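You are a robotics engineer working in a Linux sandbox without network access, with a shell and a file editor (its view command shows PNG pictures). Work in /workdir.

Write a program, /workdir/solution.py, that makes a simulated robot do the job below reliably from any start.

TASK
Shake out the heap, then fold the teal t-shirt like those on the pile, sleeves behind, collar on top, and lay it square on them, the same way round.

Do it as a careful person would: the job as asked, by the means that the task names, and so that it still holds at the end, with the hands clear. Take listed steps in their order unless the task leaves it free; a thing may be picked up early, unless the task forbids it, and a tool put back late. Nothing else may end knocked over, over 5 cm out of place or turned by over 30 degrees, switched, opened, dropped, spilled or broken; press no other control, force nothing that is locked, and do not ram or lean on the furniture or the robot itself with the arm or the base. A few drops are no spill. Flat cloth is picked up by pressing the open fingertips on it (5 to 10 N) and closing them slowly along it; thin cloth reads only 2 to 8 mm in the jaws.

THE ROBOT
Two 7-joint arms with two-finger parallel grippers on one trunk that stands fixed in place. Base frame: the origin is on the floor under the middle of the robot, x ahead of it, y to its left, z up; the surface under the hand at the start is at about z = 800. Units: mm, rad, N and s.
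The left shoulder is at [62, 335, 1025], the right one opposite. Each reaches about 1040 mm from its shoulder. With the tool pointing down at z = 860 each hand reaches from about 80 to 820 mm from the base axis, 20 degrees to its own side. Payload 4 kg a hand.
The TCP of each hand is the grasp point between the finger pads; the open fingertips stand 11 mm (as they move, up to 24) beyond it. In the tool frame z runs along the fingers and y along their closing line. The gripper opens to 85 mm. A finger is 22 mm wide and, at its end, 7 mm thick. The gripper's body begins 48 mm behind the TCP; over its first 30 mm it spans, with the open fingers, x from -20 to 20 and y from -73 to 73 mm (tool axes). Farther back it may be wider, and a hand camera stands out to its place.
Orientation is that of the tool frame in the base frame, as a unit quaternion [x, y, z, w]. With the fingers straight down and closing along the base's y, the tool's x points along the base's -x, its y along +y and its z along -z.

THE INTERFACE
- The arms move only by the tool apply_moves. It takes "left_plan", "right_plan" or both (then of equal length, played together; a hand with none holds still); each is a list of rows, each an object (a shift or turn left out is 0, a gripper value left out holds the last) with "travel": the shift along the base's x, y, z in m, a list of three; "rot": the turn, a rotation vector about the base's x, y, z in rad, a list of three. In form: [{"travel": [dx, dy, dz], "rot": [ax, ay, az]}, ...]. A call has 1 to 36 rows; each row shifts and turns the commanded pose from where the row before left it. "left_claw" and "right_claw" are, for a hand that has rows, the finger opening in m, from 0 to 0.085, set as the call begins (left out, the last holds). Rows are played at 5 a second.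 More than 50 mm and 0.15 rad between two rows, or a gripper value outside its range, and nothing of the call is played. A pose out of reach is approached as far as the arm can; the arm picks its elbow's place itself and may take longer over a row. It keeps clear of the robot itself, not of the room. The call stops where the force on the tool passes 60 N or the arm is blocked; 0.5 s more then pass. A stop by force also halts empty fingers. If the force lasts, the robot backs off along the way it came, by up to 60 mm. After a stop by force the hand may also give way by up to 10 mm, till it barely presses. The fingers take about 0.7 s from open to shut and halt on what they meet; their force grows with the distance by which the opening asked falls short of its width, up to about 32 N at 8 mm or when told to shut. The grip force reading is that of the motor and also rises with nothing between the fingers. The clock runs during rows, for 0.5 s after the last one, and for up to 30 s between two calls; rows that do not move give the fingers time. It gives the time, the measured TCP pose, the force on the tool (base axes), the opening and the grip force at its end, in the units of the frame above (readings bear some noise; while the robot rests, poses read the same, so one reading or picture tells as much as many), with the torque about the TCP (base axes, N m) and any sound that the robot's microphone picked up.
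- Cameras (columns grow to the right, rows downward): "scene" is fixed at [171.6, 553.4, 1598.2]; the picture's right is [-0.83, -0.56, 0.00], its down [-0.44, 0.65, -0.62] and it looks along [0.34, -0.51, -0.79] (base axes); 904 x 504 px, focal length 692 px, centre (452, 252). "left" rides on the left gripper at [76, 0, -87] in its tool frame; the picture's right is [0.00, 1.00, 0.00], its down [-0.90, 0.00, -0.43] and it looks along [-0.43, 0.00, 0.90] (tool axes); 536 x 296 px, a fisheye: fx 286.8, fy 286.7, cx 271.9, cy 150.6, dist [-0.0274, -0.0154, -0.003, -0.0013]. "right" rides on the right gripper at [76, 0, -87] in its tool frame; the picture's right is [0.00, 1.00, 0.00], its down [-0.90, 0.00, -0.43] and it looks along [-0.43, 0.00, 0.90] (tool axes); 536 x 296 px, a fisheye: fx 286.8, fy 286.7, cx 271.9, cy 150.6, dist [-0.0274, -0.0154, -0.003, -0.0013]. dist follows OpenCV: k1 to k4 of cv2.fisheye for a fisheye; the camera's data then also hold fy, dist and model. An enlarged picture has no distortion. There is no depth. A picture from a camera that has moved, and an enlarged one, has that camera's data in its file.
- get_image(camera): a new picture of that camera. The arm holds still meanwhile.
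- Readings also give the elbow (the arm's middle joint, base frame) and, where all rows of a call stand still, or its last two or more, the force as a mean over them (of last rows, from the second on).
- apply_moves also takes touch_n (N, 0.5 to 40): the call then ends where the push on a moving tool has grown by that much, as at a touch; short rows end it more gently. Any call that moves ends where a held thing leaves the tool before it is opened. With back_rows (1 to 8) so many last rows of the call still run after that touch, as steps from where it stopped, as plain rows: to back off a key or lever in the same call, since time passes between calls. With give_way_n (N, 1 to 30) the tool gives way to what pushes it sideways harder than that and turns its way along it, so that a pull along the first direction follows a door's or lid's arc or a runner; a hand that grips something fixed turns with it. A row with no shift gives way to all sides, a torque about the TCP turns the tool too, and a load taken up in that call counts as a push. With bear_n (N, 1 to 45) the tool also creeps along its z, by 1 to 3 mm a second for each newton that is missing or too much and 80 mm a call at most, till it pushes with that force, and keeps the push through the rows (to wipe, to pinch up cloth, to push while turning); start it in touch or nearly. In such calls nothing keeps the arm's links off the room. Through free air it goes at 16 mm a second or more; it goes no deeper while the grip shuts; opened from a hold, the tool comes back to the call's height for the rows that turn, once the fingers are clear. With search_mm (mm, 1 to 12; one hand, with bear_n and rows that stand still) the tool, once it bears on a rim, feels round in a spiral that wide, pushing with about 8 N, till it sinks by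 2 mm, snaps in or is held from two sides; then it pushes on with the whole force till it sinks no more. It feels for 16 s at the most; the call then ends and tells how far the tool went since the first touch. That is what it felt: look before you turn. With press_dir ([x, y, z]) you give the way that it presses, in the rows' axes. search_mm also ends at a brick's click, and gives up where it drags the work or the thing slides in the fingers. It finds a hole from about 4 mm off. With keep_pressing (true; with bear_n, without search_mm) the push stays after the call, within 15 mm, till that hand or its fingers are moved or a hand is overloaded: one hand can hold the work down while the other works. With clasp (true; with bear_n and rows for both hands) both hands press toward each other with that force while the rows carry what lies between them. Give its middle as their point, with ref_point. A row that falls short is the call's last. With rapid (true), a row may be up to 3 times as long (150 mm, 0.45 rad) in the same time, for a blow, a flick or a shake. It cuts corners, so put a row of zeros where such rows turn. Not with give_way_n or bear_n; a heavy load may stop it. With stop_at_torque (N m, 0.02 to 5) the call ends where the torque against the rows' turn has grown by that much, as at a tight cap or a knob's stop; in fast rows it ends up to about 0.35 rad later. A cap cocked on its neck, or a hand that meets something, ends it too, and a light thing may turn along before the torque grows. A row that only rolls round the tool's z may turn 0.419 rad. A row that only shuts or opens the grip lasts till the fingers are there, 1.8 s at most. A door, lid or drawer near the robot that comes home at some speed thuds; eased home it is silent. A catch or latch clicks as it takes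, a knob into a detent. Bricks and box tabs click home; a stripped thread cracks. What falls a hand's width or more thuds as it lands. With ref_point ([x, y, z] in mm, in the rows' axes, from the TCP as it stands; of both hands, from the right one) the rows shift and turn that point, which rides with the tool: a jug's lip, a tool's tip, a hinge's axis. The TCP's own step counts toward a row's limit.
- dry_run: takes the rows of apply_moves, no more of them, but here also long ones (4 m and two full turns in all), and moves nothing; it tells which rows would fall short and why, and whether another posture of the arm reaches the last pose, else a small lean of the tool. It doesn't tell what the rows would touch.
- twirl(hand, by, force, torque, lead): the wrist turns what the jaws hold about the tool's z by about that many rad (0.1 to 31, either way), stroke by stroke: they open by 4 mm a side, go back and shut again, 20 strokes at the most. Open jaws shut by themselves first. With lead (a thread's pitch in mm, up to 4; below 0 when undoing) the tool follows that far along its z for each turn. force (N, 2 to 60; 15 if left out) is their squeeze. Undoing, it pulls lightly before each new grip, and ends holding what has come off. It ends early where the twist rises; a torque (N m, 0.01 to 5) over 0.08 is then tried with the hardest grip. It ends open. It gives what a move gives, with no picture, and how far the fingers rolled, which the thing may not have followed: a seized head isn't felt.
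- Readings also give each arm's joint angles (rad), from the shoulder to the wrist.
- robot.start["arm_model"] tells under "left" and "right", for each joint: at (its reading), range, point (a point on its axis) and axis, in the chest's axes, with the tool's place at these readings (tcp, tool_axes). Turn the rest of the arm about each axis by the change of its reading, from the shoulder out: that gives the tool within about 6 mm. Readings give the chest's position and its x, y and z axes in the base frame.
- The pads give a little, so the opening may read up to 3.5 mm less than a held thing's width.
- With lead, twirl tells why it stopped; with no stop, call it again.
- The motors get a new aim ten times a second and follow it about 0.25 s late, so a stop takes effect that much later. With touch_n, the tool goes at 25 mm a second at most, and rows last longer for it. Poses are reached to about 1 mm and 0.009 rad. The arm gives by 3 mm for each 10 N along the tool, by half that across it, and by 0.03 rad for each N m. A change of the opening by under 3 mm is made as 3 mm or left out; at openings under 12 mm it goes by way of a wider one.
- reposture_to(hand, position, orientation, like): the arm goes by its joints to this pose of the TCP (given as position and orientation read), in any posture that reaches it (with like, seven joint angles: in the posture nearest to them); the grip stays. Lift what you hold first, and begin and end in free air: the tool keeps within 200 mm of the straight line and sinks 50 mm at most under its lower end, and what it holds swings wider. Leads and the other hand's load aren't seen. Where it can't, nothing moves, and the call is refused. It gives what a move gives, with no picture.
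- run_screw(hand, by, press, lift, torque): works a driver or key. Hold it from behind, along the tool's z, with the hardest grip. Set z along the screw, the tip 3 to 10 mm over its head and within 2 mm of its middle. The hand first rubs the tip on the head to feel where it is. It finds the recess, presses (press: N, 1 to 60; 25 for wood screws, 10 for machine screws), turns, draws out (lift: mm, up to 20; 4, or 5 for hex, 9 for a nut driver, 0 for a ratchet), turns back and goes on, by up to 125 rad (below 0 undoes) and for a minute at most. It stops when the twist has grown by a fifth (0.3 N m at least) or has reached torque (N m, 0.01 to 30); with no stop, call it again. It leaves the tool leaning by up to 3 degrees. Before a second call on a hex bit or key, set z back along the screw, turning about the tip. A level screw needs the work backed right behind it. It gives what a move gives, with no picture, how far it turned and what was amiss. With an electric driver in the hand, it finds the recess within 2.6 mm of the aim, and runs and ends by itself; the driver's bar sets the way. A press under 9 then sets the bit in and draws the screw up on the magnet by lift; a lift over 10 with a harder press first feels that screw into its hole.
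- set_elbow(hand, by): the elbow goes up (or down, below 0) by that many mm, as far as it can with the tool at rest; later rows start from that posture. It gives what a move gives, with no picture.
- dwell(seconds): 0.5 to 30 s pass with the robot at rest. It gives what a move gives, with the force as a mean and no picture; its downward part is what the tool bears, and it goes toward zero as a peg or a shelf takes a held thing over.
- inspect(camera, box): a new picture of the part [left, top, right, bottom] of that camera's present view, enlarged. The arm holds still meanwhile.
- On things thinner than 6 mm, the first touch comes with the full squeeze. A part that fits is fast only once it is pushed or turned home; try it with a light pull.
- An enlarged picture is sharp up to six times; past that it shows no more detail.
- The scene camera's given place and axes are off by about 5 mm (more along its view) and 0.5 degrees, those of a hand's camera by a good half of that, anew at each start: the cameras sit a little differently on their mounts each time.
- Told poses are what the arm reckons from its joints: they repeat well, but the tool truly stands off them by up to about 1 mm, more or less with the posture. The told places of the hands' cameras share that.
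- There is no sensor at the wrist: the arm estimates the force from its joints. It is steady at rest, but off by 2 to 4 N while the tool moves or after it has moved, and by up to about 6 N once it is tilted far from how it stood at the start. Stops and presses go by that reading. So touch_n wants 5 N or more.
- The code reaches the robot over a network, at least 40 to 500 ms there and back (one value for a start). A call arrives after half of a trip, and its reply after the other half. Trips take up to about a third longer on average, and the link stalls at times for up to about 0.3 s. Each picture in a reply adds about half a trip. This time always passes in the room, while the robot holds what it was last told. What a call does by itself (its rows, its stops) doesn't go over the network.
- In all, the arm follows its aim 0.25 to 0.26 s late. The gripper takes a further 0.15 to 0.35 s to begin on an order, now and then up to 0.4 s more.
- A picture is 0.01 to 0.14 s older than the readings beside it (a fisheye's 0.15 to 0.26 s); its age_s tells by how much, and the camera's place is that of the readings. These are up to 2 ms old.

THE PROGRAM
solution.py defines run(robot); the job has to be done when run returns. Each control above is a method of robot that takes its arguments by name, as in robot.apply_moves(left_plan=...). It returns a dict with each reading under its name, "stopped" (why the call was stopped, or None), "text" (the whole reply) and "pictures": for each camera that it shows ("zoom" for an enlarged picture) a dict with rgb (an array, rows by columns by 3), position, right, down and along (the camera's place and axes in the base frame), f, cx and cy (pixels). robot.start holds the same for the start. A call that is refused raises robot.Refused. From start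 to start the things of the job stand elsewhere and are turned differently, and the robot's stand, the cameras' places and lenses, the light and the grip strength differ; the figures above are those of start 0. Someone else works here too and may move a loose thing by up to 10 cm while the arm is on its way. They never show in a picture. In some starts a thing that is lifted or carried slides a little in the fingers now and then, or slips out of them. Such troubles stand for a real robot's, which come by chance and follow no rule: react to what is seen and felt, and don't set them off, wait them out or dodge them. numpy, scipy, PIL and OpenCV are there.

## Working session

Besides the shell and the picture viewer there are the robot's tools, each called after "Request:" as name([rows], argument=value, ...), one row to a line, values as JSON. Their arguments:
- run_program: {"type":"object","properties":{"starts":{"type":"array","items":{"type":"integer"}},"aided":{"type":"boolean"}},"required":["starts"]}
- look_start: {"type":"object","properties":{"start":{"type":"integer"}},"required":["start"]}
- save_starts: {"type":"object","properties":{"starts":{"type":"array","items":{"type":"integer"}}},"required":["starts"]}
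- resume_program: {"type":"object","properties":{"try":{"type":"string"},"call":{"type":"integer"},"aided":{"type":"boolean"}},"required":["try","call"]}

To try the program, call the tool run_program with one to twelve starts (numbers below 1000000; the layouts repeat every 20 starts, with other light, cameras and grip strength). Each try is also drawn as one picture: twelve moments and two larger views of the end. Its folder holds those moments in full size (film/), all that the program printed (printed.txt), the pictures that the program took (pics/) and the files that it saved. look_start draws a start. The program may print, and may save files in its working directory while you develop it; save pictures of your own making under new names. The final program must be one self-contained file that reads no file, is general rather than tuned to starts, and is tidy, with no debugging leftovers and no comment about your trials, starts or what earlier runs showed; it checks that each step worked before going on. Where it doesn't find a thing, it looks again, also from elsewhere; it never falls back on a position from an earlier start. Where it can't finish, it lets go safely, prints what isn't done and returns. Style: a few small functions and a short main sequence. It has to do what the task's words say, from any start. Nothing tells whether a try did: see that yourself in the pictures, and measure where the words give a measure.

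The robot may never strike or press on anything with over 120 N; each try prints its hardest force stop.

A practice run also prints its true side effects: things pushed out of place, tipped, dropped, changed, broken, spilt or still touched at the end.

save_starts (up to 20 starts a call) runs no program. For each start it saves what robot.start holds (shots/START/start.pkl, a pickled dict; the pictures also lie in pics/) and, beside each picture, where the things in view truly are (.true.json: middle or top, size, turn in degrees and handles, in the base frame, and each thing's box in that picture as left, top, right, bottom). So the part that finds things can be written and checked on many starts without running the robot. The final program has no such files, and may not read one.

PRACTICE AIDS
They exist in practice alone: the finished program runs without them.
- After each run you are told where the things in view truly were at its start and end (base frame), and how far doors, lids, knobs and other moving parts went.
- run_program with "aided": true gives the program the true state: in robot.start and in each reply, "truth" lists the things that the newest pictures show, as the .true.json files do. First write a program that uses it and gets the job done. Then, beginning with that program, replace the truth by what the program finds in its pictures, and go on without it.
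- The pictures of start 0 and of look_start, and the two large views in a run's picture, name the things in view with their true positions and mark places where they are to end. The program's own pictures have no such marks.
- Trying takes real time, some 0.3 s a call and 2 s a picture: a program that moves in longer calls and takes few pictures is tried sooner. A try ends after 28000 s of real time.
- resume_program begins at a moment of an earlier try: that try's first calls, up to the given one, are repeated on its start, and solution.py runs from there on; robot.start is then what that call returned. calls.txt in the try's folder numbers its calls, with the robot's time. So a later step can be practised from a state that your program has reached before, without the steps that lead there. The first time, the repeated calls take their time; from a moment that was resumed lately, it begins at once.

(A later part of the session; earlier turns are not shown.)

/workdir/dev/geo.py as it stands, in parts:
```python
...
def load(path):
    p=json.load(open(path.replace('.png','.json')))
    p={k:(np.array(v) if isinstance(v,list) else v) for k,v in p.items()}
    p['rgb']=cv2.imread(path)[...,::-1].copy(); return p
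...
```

View /workdir/pics/v.png

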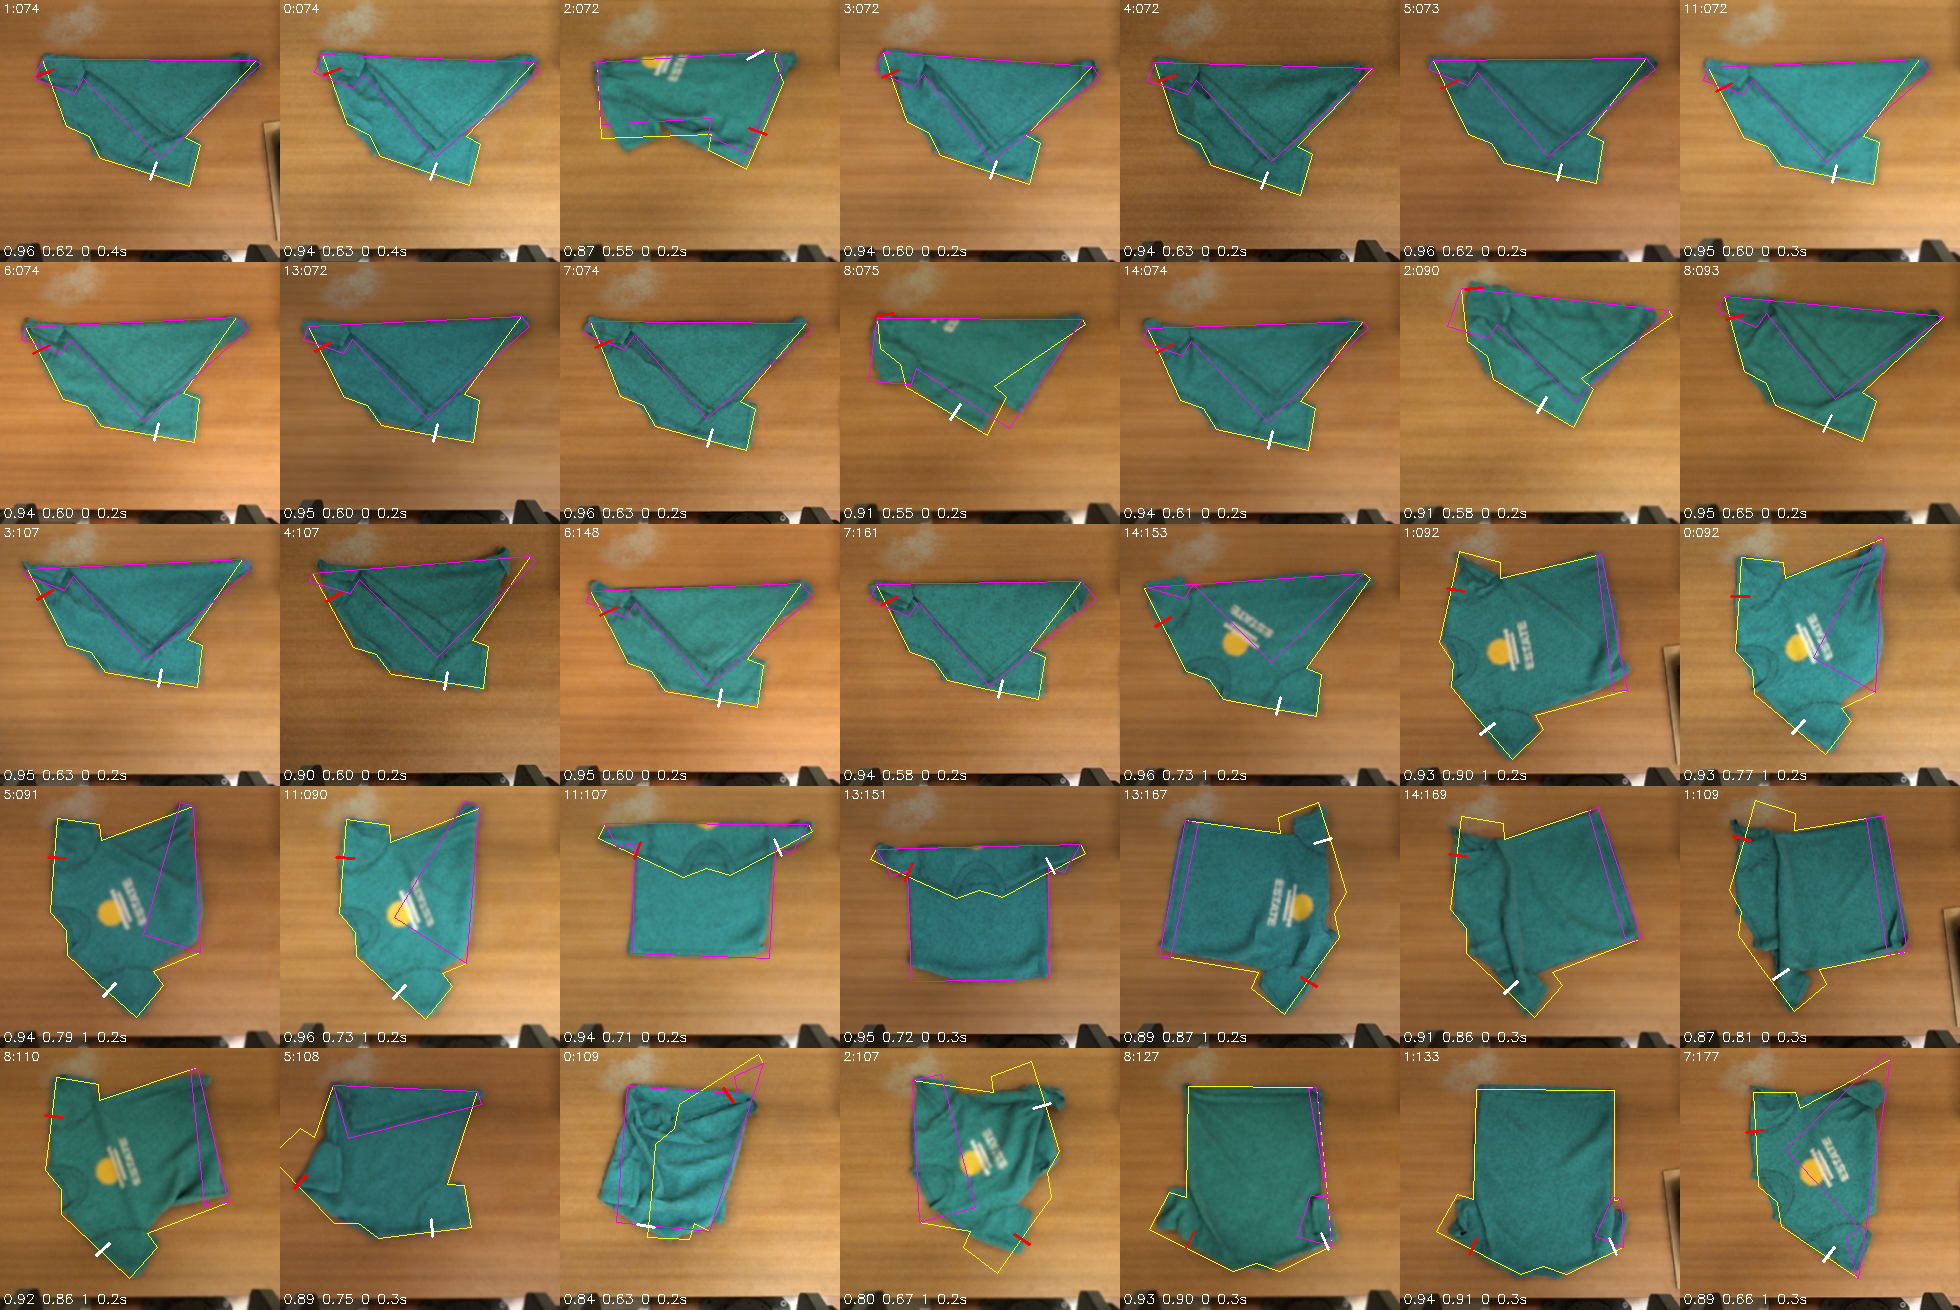

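```bash
cd /workdir && for s in 1 7 11 6; do echo == $s; grep -v TRUTH runs/010_start$s/log.txt | grep -B5 -A3 TROUBLE | cut -c1-420; done; grep -v 'TRUTH\|^      q' runs/010_start13/log.txt | sed -n '1,75p' | cut -c1-70
```

```text
== 1
#83 t=203.7 w=2363 inspect picture<look L[390, 232, 1310, 25, 0, 0] f[0, 0, 1] o85.2 R[421, -249, 1180, 25, 0, 0] f[0, -1, -1] o85.2  
FIT 114776 False 0.812 [567. 354. 105.]
OP corners [[785.0, 100.0], [509.0, 39.0]]
#84 t=209.7 w=2369 apply_m reach<pinch L[760, 114, 929, 24, 4, -132] f[0, 0, 0] o40.1 R[517, 34, 895, 24, -10, -24] f[2, 1, -1] o39.6  
      q [3.1, -1.2, 1.6, 1.0, 1.6, 1.5, 1.4] [0.9, 0.7, -0.0, 1.4, 0.5, 1.0, -1.6]
TROUBLE the left hand fell short
#85 t=211.2 w=2372 apply_m let_go<put_down L[760, 114, 929, 24, 4, -132] f[0, 0, 0] o36.0 R[517, 34, 895, 23, -11, -24] f[1, 0, 0] o35.5  
      q [3.1, -1.2, 1.6, 1.0, 1.6, 1.5, 1.4] [0.9, 0.7, -0.0, 1.4, 0.5, 1.0, -1.6]
#86 t=213.0 w=2374 apply_m let_go<put_down L[760, 115, 1000, 34, -11, -132] f[2, 2, 1] o36.0 R[517, 35, 965, 19, 15, -24] f[0, 0, 0] o35.5  
== 7
      q [1.8, -0.5, 1.1, 0.9, 0.8, 2.0, 2.6] [0.7, 0.3, -0.0, 0.7, 0.0, 1.8, -1.2]
#77 t=201.6 w=2407 apply_m shake<shake_and_lay L[430, 481, 1300, 17, 7, 200] f[1, -2, -3] o2.3 R[430, -22, 1300, 15, 13, -27] f[0, 2, 0] o2.7  
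      q [1.8, -0.4, 1.2, 0.9, 0.8, 2.0, 2.7] [0.7, 0.3, -0.1, 0.7, 0.0, 1.8, -1.2]
#78 t=207.1 w=2483 apply_m carry_pair<shake_and_lay L[749, 481, 813, 4, 1, -160] f[0, -2, 0] o2.3 R[749, -21, 814, 11, 5, -26] f[0, 1, 2] o2.7  
      q [2.6, -1.3, 2.1, 0.7, 1.0, 1.4, 2.7] [0.4, 1.1, -0.0, 0.7, 0.0, 1.1, -0.9]
TROUBLE the left hand fell short
#79 t=208.7 w=2505 apply_m let_go<put_down L[749, 481, 812, 4, 1, -160] f[0, -2, 0] o36.3 R[748, -21, 813, 11, 5, -26] f[-1, 1, 1] o2.7  
      q [2.6, -1.3, 2.1, 0.7, 1.0, 1.4, 2.7] [0.4, 1.1, -0.0, 0.7, 0.0, 1.1, -0.9]
#80 t=210.0 w=2521 apply_m let_go<put_down L[748, 481, 883, 6, 1, -160] f[1, -2, -2] o36.3 R[748, -21, 813, 11, 5, -26] f[-1, 1, 0] o2.7  
== 11
#159 t=330.5 w=3801 inspect picture<look L[389, 230, 1310, 25, 0, 0] f[0, -3, 2] o84.8 R[421, -250, 1180, 25, 0, 0] f[1, 2, 2] o85.3  
FIT 84240 False 0.551 [532. 122. 228.]
OP corners [[717.0, -1.0], [533.0, -6.0]]
#160 t=333.8 w=3806 apply_m reach<pinch L[684, 28, 940, 18, 1, -123] f[-2, 0, -1] o40.5 R[526, -40, 927, 19, 4, -35] f[2, 1, 1] o40.0 stopped in row 12 (left hand): the arm was blocked (arm near the other arm); the commanded pose is now the measured one stops so far: 1 | stopped in row 12 (left hand): the arm was blocked (arm near the other arm); the commanded pose is now the measured one
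      q [0.4, 0.8, -0.3, 1.0, 0.4, 1.1, 1.4] [0.5, 0.4, -0.1, 1.7, 0.3, 0.7, -1.5]
TROUBLE stopped in row 12 (left hand): the arm was blocked (arm near the other arm); the commanded pose is now the measured one
#161 t=336.2 w=3808 apply_m let_go<put_down L[685, 30, 944, 18, 1, -123] f[-1, -2, 1] o36.4 R[525, -41, 928, 19, 4, -35] f[0, 1, 1] o36.0  stops so far: 1
      q [0.4, 0.8, -0.3, 1.0, 0.4, 1.1, 1.4] [0.5, 0.4, -0.1, 1.7, 0.3, 0.7, -1.5]
#162 t=337.4 w=3809 apply_m let_go<put_down L[685, 30, 1014, 20, -10, -123] f[1, -2, 0] o36.4 R[525, -40, 998, 20, 13, -34] f[1, 2, 2] o36.0  stops so far: 1
== 6
      q [0.6, 0.5, 0.8, 2.4, -1.2, 0.8, 2.7] [0.4, 1.2, -0.3, 0.7, 0.3, 0.8, -0.1]
#72 t=180.0 w=2117 apply_m pinch<pinch_pair L[345, 210, 808, 3, -24, -82] f[0, 0, 3] o39.9 R[778, 89, 811, 23, 14, 31] f[-2, 0, 6] o40.7  
      q [0.6, 0.5, 0.8, 2.4, -1.2, 0.8, 2.7] [0.4, 1.2, -0.3, 0.7, 0.3, 0.8, -0.1]
#73 t=181.9 w=2146 apply_m pinch<pinch_pair L[345, 210, 807, 4, -24, -82] f[0, -1, 6] o2.3 R[777, 90, 811, 23, 14, 31] f[-1, 2, 6] o0.8  
      q [0.6, 0.5, 0.8, 2.4, -1.2, 0.8, 2.7] [0.4, 1.2, -0.3, 0.7, 0.3, 0.8, -0.1]
TROUBLE the right hand holds no cloth
#74 t=185.0 w=2188 apply_m let_go<put_down L[345, 209, 806, 3, -24, -82] f[0, -2, 3] o35.9 R[777, 91, 812, 22, 14, 31] f[0, 0, 1] o35.9  
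      q [0.6, 0.5, 0.8, 2.4, -1.2, 0.8, 2.7] [0.4, 1.2, -0.3, 0.7, 0.3, 0.8, -0.1]
#75 t=187.1 w=2211 apply_m let_go<put_down L[345, 209, 876, 14, -7, -82] f[0, 1, -2] o36.3 R[777, 87, 874, 24, 14, 31] f[0, 1, -2] o35.9  
8 {'cap': 400, 'force': 7, 'op': 40, 'bite': 28, 'bite1': 24, 'bite2':
#1 t=8.7 w=9 repostu get_ready<<module> L[436, 324, 1088, 0, 0, -180] 
#2 t=17.6 w=19 repostu get_ready<<module> L[390, 230, 1310, 25, 0, 0] 
#3 t=18.5 w=20 apply_m reach<look L[390, 230, 1310, 25, 0, 0] f[0, 1, 
#5 t=19.6 w=23 inspect picture<look L[390, 230, 1310, 25, 0, 0] f[0, 1
FIT 27504 False 0.198 [397. 130. 190.]
OP shake_out
#6 t=21.7 w=25 apply_m reach<shake_out L[390, 230, 1310, 25, 0, 0] f[0
#7 t=23.0 w=42 apply_m shake_out<lay_flat L[390, 230, 1310, 25, 0, 0] 
#8 t=25.2 w=94 apply_m shake_out<lay_flat L[390, 230, 1310, 25, 0, 0] 
#9 t=27.7 w=179 apply_m reach<hang_and_drag L[381, 568, 1200, 2, 1, 0]
#10 t=30.7 w=270 apply_m hang_and_drag<shake_out L[381, 568, 1200, 2, 
#11 t=35.3 w=385 apply_m shake<hang_and_drag L[381, 568, 1200, 2, 1, 0
#12 t=39.5 w=519 apply_m hang_and_drag<shake_out L[381, 569, 1200, 2, 
#13 t=41.7 w=577 apply_m reach<shake_out L[390, 382, 1249, 25, 0, 0] f
#15 t=42.8 w=611 inspect picture<shake_out L[390, 382, 1249, 25, 0, 0]
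#16 t=45.5 w=689 apply_m reach<pinch L[586, 181, 891, 0, 0, -27] f[0, 
#17 t=47.5 w=741 apply_m pinch<shake_out L[586, 180, 807, 0, 0, -28] f
#18 t=49.3 w=792 apply_m pinch<shake_out L[586, 180, 802, 0, 0, -28] f
#19 t=50.7 w=830 apply_m pinch<shake_out L[587, 178, 804, 0, 0, -28] f
SPAN 220 2.1
#20 t=52.8 w=875 apply_m let_go<shake_out L[587, 178, 804, 0, 0, -28] 
#21 t=54.0 w=893 apply_m let_go<shake_out L[587, 178, 804, 0, 0, -28] 
#22 t=55.2 w=909 apply_m reach<hang_and_drag L[587, 178, 804, 0, 0, -2
#23 t=57.6 w=959 apply_m hang_and_drag<shake_out L[479, 261, 1396, 33,
#24 t=61.8 w=1025 apply_m shake<hang_and_drag L[479, 261, 1396, 33, -6
#25 t=65.2 w=1087 apply_m hang_and_drag<shake_out L[480, 470, 850, 0, 
#26 t=66.7 w=1113 apply_m reach<shake_out L[480, 470, 850, 0, 0, 0] f[
#28 t=67.8 w=1134 inspect picture<shake_out L[479, 470, 850, 0, 0, 0] 
#29 t=69.9 w=1163 apply_m reach<pinch L[479, 470, 850, 0, 0, 0] f[0, 1
#30 t=71.1 w=1181 apply_m pinch<shake_out L[479, 470, 850, 0, 0, 0] f[
#31 t=72.9 w=1208 apply_m pinch<shake_out L[479, 470, 850, 0, 0, 0] f[
#32 t=74.3 w=1229 apply_m pinch<shake_out L[479, 470, 850, 0, 0, 0] f[
SPAN 455 2.9
#33 t=75.5 w=1248 apply_m let_go<shake_out L[479, 470, 850, 0, 0, 0] f
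#34 t=76.7 w=1263 apply_m let_go<shake_out L[480, 470, 920, 0, 0, 0] f
#35 t=78.1 w=1287 apply_m reach<hang_and_drag L[380, 570, 1200, 1, 1, 
#36 t=80.7 w=1326 apply_m hang_and_drag<shake_out L[380, 570, 1200, 1,
#37 t=84.5 w=1364 apply_m shake<hang_and_drag L[380, 570, 1200, 1, 1, 
#38 t=88.0 w=1421 apply_m hang_and_drag<shake_out L[380, 570, 1200, 1,
#39 t=89.8 w=1444 apply_m reach<shake_out L[390, 380, 1250, 25, 0, 0] 
#41 t=90.8 w=1462 inspect picture<shake_out L[390, 380, 1250, 25, 0, 0
#42 t=92.9 w=1485 apply_m reach<pinch L[477, 464, 889, 0, 0, 24] f[0, 
#43 t=94.1 w=1498 apply_m pinch<shake_out L[478, 465, 807, 0, 0, 24] f
#44 t=95.9 w=1518 apply_m pinch<shake_out L[478, 466, 802, 0, 0, 24] f
#45 t=97.3 w=1537 apply_m pinch<shake_out L[478, 465, 804, 0, 0, 24] f
SPAN 478 2.3
#46 t=99.6 w=1572 apply_m carry_pair<hoist L[439, 469, 1298, 17, 6, 24
#47 t=101.0 w=1594 apply_m stretch<shake_and_lay L[439, 489, 1297, 17,
STRETCH 477 517 [0.6, -3.2, 0.4] [0.8, 1.8, -1.4]
#48 t=101.8 w=1607 apply_m carry_pair<shake_and_lay L[430, 482, 1300, 
#49 t=105.7 w=1665 apply_m shake<shake_and_lay L[430, 482, 1299, 17, 7
#50 t=110.7 w=1734 apply_m carry_pair<shake_and_lay L[701, 484, 813, 0
#51 t=112.8 w=1758 apply_m let_go<shake_and_lay L[702, 483, 812, 0, 0,
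#52 t=114.0 w=1766 apply_m let_go<shake_and_lay L[701, 484, 882, 0, 0,
#53 t=117.5 w=1769 apply_m reach<look L[391, 230, 1310, 25, 0, 0] f[0,
#55 t=118.7 w=1773 inspect picture<look L[391, 230, 1310, 25, 0, 0] f[
FIT 86740 False 0.604 [563. 283. 144.]
OP corners [[459.0, 117.0], [727.0, -6.0]]
#56 t=122.7 w=1777 apply_m reach<pinch L[464, 108, 895, 14, -20, -54] 
#57 t=124.7 w=1788 apply_m pinch<pinch_pair L[464, 108, 811, 14, -19, 
#58 t=126.4 w=1810 apply_m pinch<pinch_pair L[464, 108, 806, 14, -20, 
#59 t=128.0 w=1835 apply_m pinch<pinch_pair L[465, 108, 808, 14, -19, 
CORNERS 2.3 2.3
#60 t=131.7 w=1902 apply_m carry_pair<hoist L[439, 376, 1297, 18, 3, -
#61 t=133.4 w=1930 apply_m stretch<shake_and_lay L[439, 395, 1297, 18,
STRETCH 293 331 [0.0, 0.3, 1.1] [-1.3, -1.1, -1.0]
#62 t=134.2 w=1940 apply_m carry_pair<shake_and_lay L[430, 390, 1300, 
#63 t=138.2 w=1997 apply_m shake<shake_and_lay L[429, 390, 1300, 18, 3
#64 t=143.5 w=2077 apply_m carry_pair<shake_and_lay L[748, 389, 812, 2
#65 t=144.9 w=2095 apply_m let_go<shake_and_lay L[748, 389, 813, 2, 0,
#66 t=145.8 w=2105 apply_m let_go<shake_and_lay L[748, 389, 882, 4, 0,
#67 t=149.9 w=2112 apply_m reach<look L[390, 231, 1311, 25, 0, 0] f[0,
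#69 t=151.1 w=2115 inspect picture<look L[391, 231, 1310, 25, 0, 0] f[
FIT 110844 True 0.768 [561. 315. 110.]
```

```bash
cd /workdir && for s in 1 7 13 0 8; do echo == $s; grep -v TRUTH runs/010_start$s/log.txt | grep -A1 'reach<look' | grep '  q' ; done; python3 - <<'E'
import pickle
s=pickle.load(open('shots/1/start.pkl','rb'))
for h in ('left','right'):
    m=s['arm_model'][h]
    print(h,[j['range'] for j in m['joints']] if 'joints' in m else m)
E
```

```text
== 1
      q [0.2, -0.1, -0.2, 1.1, 0.1, 1.7, -0.4] [0.0, -0.2, -0.2, 1.6, 0.1, 1.3, -0.3]
      q [0.2, -0.1, -0.2, 1.1, 0.1, 1.7, -0.4] [0.1, -0.2, -0.1, 1.6, 0.1, 1.3, -0.3]
      q [0.7, -0.1, 0.2, 1.1, 0.3, 1.7, -0.5] [0.1, -0.2, -0.2, 1.6, 0.1, 1.3, -0.3]
      q [2.5, 0.2, 2.5, 1.1, -0.1, 1.7, -0.1] [0.0, -0.2, -0.2, 1.6, 0.1, 1.3, -0.3]
      q [1.8, -0.3, 0.8, 1.2, 0.6, 1.9, -0.8] [-0.0, -0.2, -0.3, 1.6, 0.1, 1.3, -0.3]
      q [-0.0, -0.1, -0.4, 1.1, 0.1, 1.7, -0.3] [-0.4, -0.2, -0.5, 1.6, -0.0, 1.3, -0.2]
      q [-0.8, -0.2, -0.8, 1.1, -0.1, 1.7, -0.1] [-0.1, -0.2, -0.3, 1.6, 0.0, 1.3, -0.2]
      q [-0.8, -0.2, -0.8, 1.1, -0.1, 1.7, -0.1] [-0.1, -0.2, -0.3, 1.6, 0.0, 1.3, -0.2]
      q [-0.6, -0.2, -0.8, 1.1, -0.0, 1.7, -0.2] [-0.1, -0.2, -0.4, 1.6, 0.0, 1.3, -0.2]
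      q [-0.4, -0.1, -0.6, 1.1, 0.0, 1.7, -0.2] [0.1, -0.2, -0.2, 1.6, 0.1, 1.3, -0.3]
== 7
      q [0.3, -0.1, -0.2, 1.1, 0.2, 1.7, -0.4] [0.1, -0.2, -0.2, 1.6, 0.1, 1.3, -0.3]
      q [0.1, -0.1, -0.3, 1.1, 0.1, 1.7, -0.3] [0.1, -0.2, -0.2, 1.6, 0.1, 1.3, -0.3]
      q [0.9, -0.1, 0.3, 1.1, 0.3, 1.8, -0.5] [0.1, -0.2, -0.2, 1.6, 0.1, 1.3, -0.3]
      q [2.0, 0.4, 2.4, 1.2, -0.4, 1.8, 0.2] [0.2, -0.2, -0.1, 1.6, 0.1, 1.3, -0.3]
      q [2.2, 0.3, 2.4, 1.1, -0.3, 1.8, 0.1] [0.1, -0.2, -0.2, 1.6, 0.1, 1.3, -0.3]
      q [1.8, 0.5, 2.4, 1.1, -0.6, 1.9, 0.3] [0.2, -0.2, -0.1, 1.6, 0.1, 1.3, -0.3]
== 13
      q [0.2, -0.1, -0.2, 1.1, 0.2, 1.7, -0.4] [-0.0, -0.2, -0.3, 1.6, 0.1, 1.3, -0.3]
      q [0.2, -0.1, -0.2, 1.1, 0.2, 1.7, -0.4] [0.0, -0.2, -0.2, 1.6, 0.1, 1.3, -0.3]
      q [0.7, -0.1, 0.2, 1.1, 0.3, 1.8, -0.4] [0.1, -0.2, -0.2, 1.6, 0.1, 1.3, -0.3]
      q [0.5, -0.1, 0.0, 1.1, 0.2, 1.7, -0.4] [0.3, -0.2, -0.1, 1.6, 0.1, 1.3, -0.3]
      q [0.5, -0.1, -0.0, 1.1, 0.2, 1.7, -0.4] [0.2, -0.2, -0.1, 1.6, 0.1, 1.3, -0.3]
      q [1.3, -0.2, 0.6, 1.1, 0.4, 1.8, -0.6] [0.2, -0.2, -0.1, 1.6, 0.1, 1.3, -0.3]
      q [1.3, -0.2, 0.5, 1.2, 0.4, 1.8, -0.6] [0.3, -0.2, -0.0, 1.6, 0.1, 1.3, -0.4]
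      q [1.0, -0.1, 0.4, 1.1, 0.3, 1.8, -0.5] [0.2, -0.2, -0.1, 1.6, 0.1, 1.3, -0.3]
      q [0.2, -0.1, -0.2, 1.1, 0.1, 1.7, -0.4] [0.3, -0.2, -0.0, 1.6, 0.1, 1.3, -0.3]
      q [-0.0, -0.1, -0.4, 1.1, 0.1, 1.7, -0.3] [0.3, -0.2, -0.1, 1.6, 0.1, 1.3, -0.3]
== 0
      q [0.3, -0.1, -0.2, 1.1, 0.2, 1.7, -0.4] [0.0, -0.2, -0.2, 1.6, 0.1, 1.3, -0.3]
      q [0.1, -0.1, -0.3, 1.1, 0.1, 1.7, -0.3] [-0.2, -0.2, -0.4, 1.6, 0.0, 1.3, -0.2]
      q [0.6, -0.1, 0.1, 1.1, 0.2, 1.7, -0.4] [0.0, -0.2, -0.2, 1.6, 0.1, 1.3, -0.3]
      q [0.8, -0.1, 0.2, 1.1, 0.2, 1.8, -0.4] [0.4, -0.2, 0.0, 1.6, 0.2, 1.3, -0.4]
      q [0.5, -0.1, 0.0, 1.1, 0.2, 1.7, -0.4] [0.2, -0.2, -0.1, 1.6, 0.1, 1.3, -0.3]
      q [1.2, -0.2, 0.5, 1.1, 0.4, 1.8, -0.5] [0.2, -0.2, -0.1, 1.6, 0.1, 1.3, -0.3]
      q [0.9, -0.1, 0.3, 1.1, 0.3, 1.8, -0.5] [0.2, -0.2, -0.1, 1.6, 0.1, 1.3, -0.3]
== 8
      q [0.3, -0.1, -0.2, 1.1, 0.2, 1.7, -0.4] [0.1, -0.2, -0.2, 1.6, 0.1, 1.3, -0.3]
      q [0.2, -0.1, -0.2, 1.1, 0.1, 1.7, -0.4] [-0.0, -0.2, -0.3, 1.6, 0.1, 1.3, -0.3]
      q [0.2, -0.1, -0.2, 1.1, 0.1, 1.7, -0.4] [0.2, -0.2, -0.1, 1.6, 0.1, 1.3, -0.3]
      q [0.7, -0.1, 0.2, 1.1, 0.2, 1.7, -0.4] [0.2, -0.2, -0.1, 1.6, 0.1, 1.3, -0.3]
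      q [1.3, -0.2, 0.6, 1.1, 0.4, 1.8, -0.6] [0.3, -0.2, -0.0, 1.6, 0.1, 1.3, -0.3]
      q [0.1, -0.1, -0.3, 1.1, 0.1, 1.7, -0.3] [0.2, -0.2, -0.1, 1.6, 0.1, 1.3, -0.3]
      q [-0.2, -0.1, -0.5, 1.1, 0.1, 1.7, -0.3] [0.3, -0.2, -0.0, 1.6, 0.1, 1.3, -0.3]
      q [-0.2, -0.1, -0.5, 1.1, 0.1, 1.7, -0.3] [0.3, -0.2, -0.1, 1.6, 0.1, 1.3, -0.3]
      q [0.0, -0.1, -0.3, 1.1, 0.1, 1.7, -0.3] [0.3, -0.2, -0.0, 1.6, 0.1, 1.3, -0.3]
left {'at': [2.07834, -0.70092, 1.30202, 1.62647, 0.67858, 1.69821, 2.38988], 'range': [[-3.05433, 3.05433], [-2.19911, 2.19911], [-3.05433, 3.05433], [0.03491, 2.53073], [-3.05433, 3.05433], [-2.04204, 2.04204], [-3.05433, 3.05433]], 'point': [[60.0, 330.0, -128.4], [64.7, 327.4, 0.0], [136.2, 442.9, 160.8], [198.4, 558.2, 325.5], [345.8, 413.9, 356.3], [422.5, 342.1, 369.9], [422.7, 342.0, 202.4]], 'axis': [[0.0, 0.0, -1.0], [0.874, -0.486, 0.0], [0.3134, 0.5636, 0.7643], [0.5902, 0.5148, -0.6218], [0.7253, -0.6763, 0.1285], [0.6819, 0.7315, 0.001], [0.0017, -0.0002, -1.0]], 'slides': [False, False, False, False, False, False, False], 'tcp': [422.9, 341.9, 60.4], 'tool_axes': [[-1.0, -0.0014, -0.0017], [-0.0014, 1.0, -0.0002], [0.0017, -0.0002, -1.0]]}
right {'at': [0.7922, 0.3262, 0.00646, 1.25629, -0.00175, 1.55928, 2.35672], 'range': [[-3.05433, 3.05433], [-2.19911, 2.19911], [-3.05433, 3.05433], [0.03491, 2.53073], [-3.05433, 3.05433], [-2.04204, 2.04204], [-3.05433, 3.05433]], 'point': [[60.0, -330.0, -128.4], [63.8, -333.8, 0.0], [115.7, -290.3, 199.3], [158.5, -237.8, 398.6], [301.3, -85.8, 396.1], [376.0, -10.7, 394.9], [375.9, -10.7, 227.4]], 'axis': [[0.0, 0.0, 1.0], [-0.7119, 0.7023, 0.0], [-0.225, -0.2281, -0.9473], [-0.7076, 0.7066, -0.0021], [-0.7066, -0.7075, 0.0117], [-0.7076, 0.7066, -0.0003], [0.0, 0.0004, 1.0]], 'slides': [False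, False, False, False, False, False, False], 'tcp': [375.9, -10.7, 85.4], 'tool_axes': [[-1.0, -0.0013, 0.0], [-0.0013, 1.0, -0.0004], [0.0, -0.0004, -1.0]]}
```

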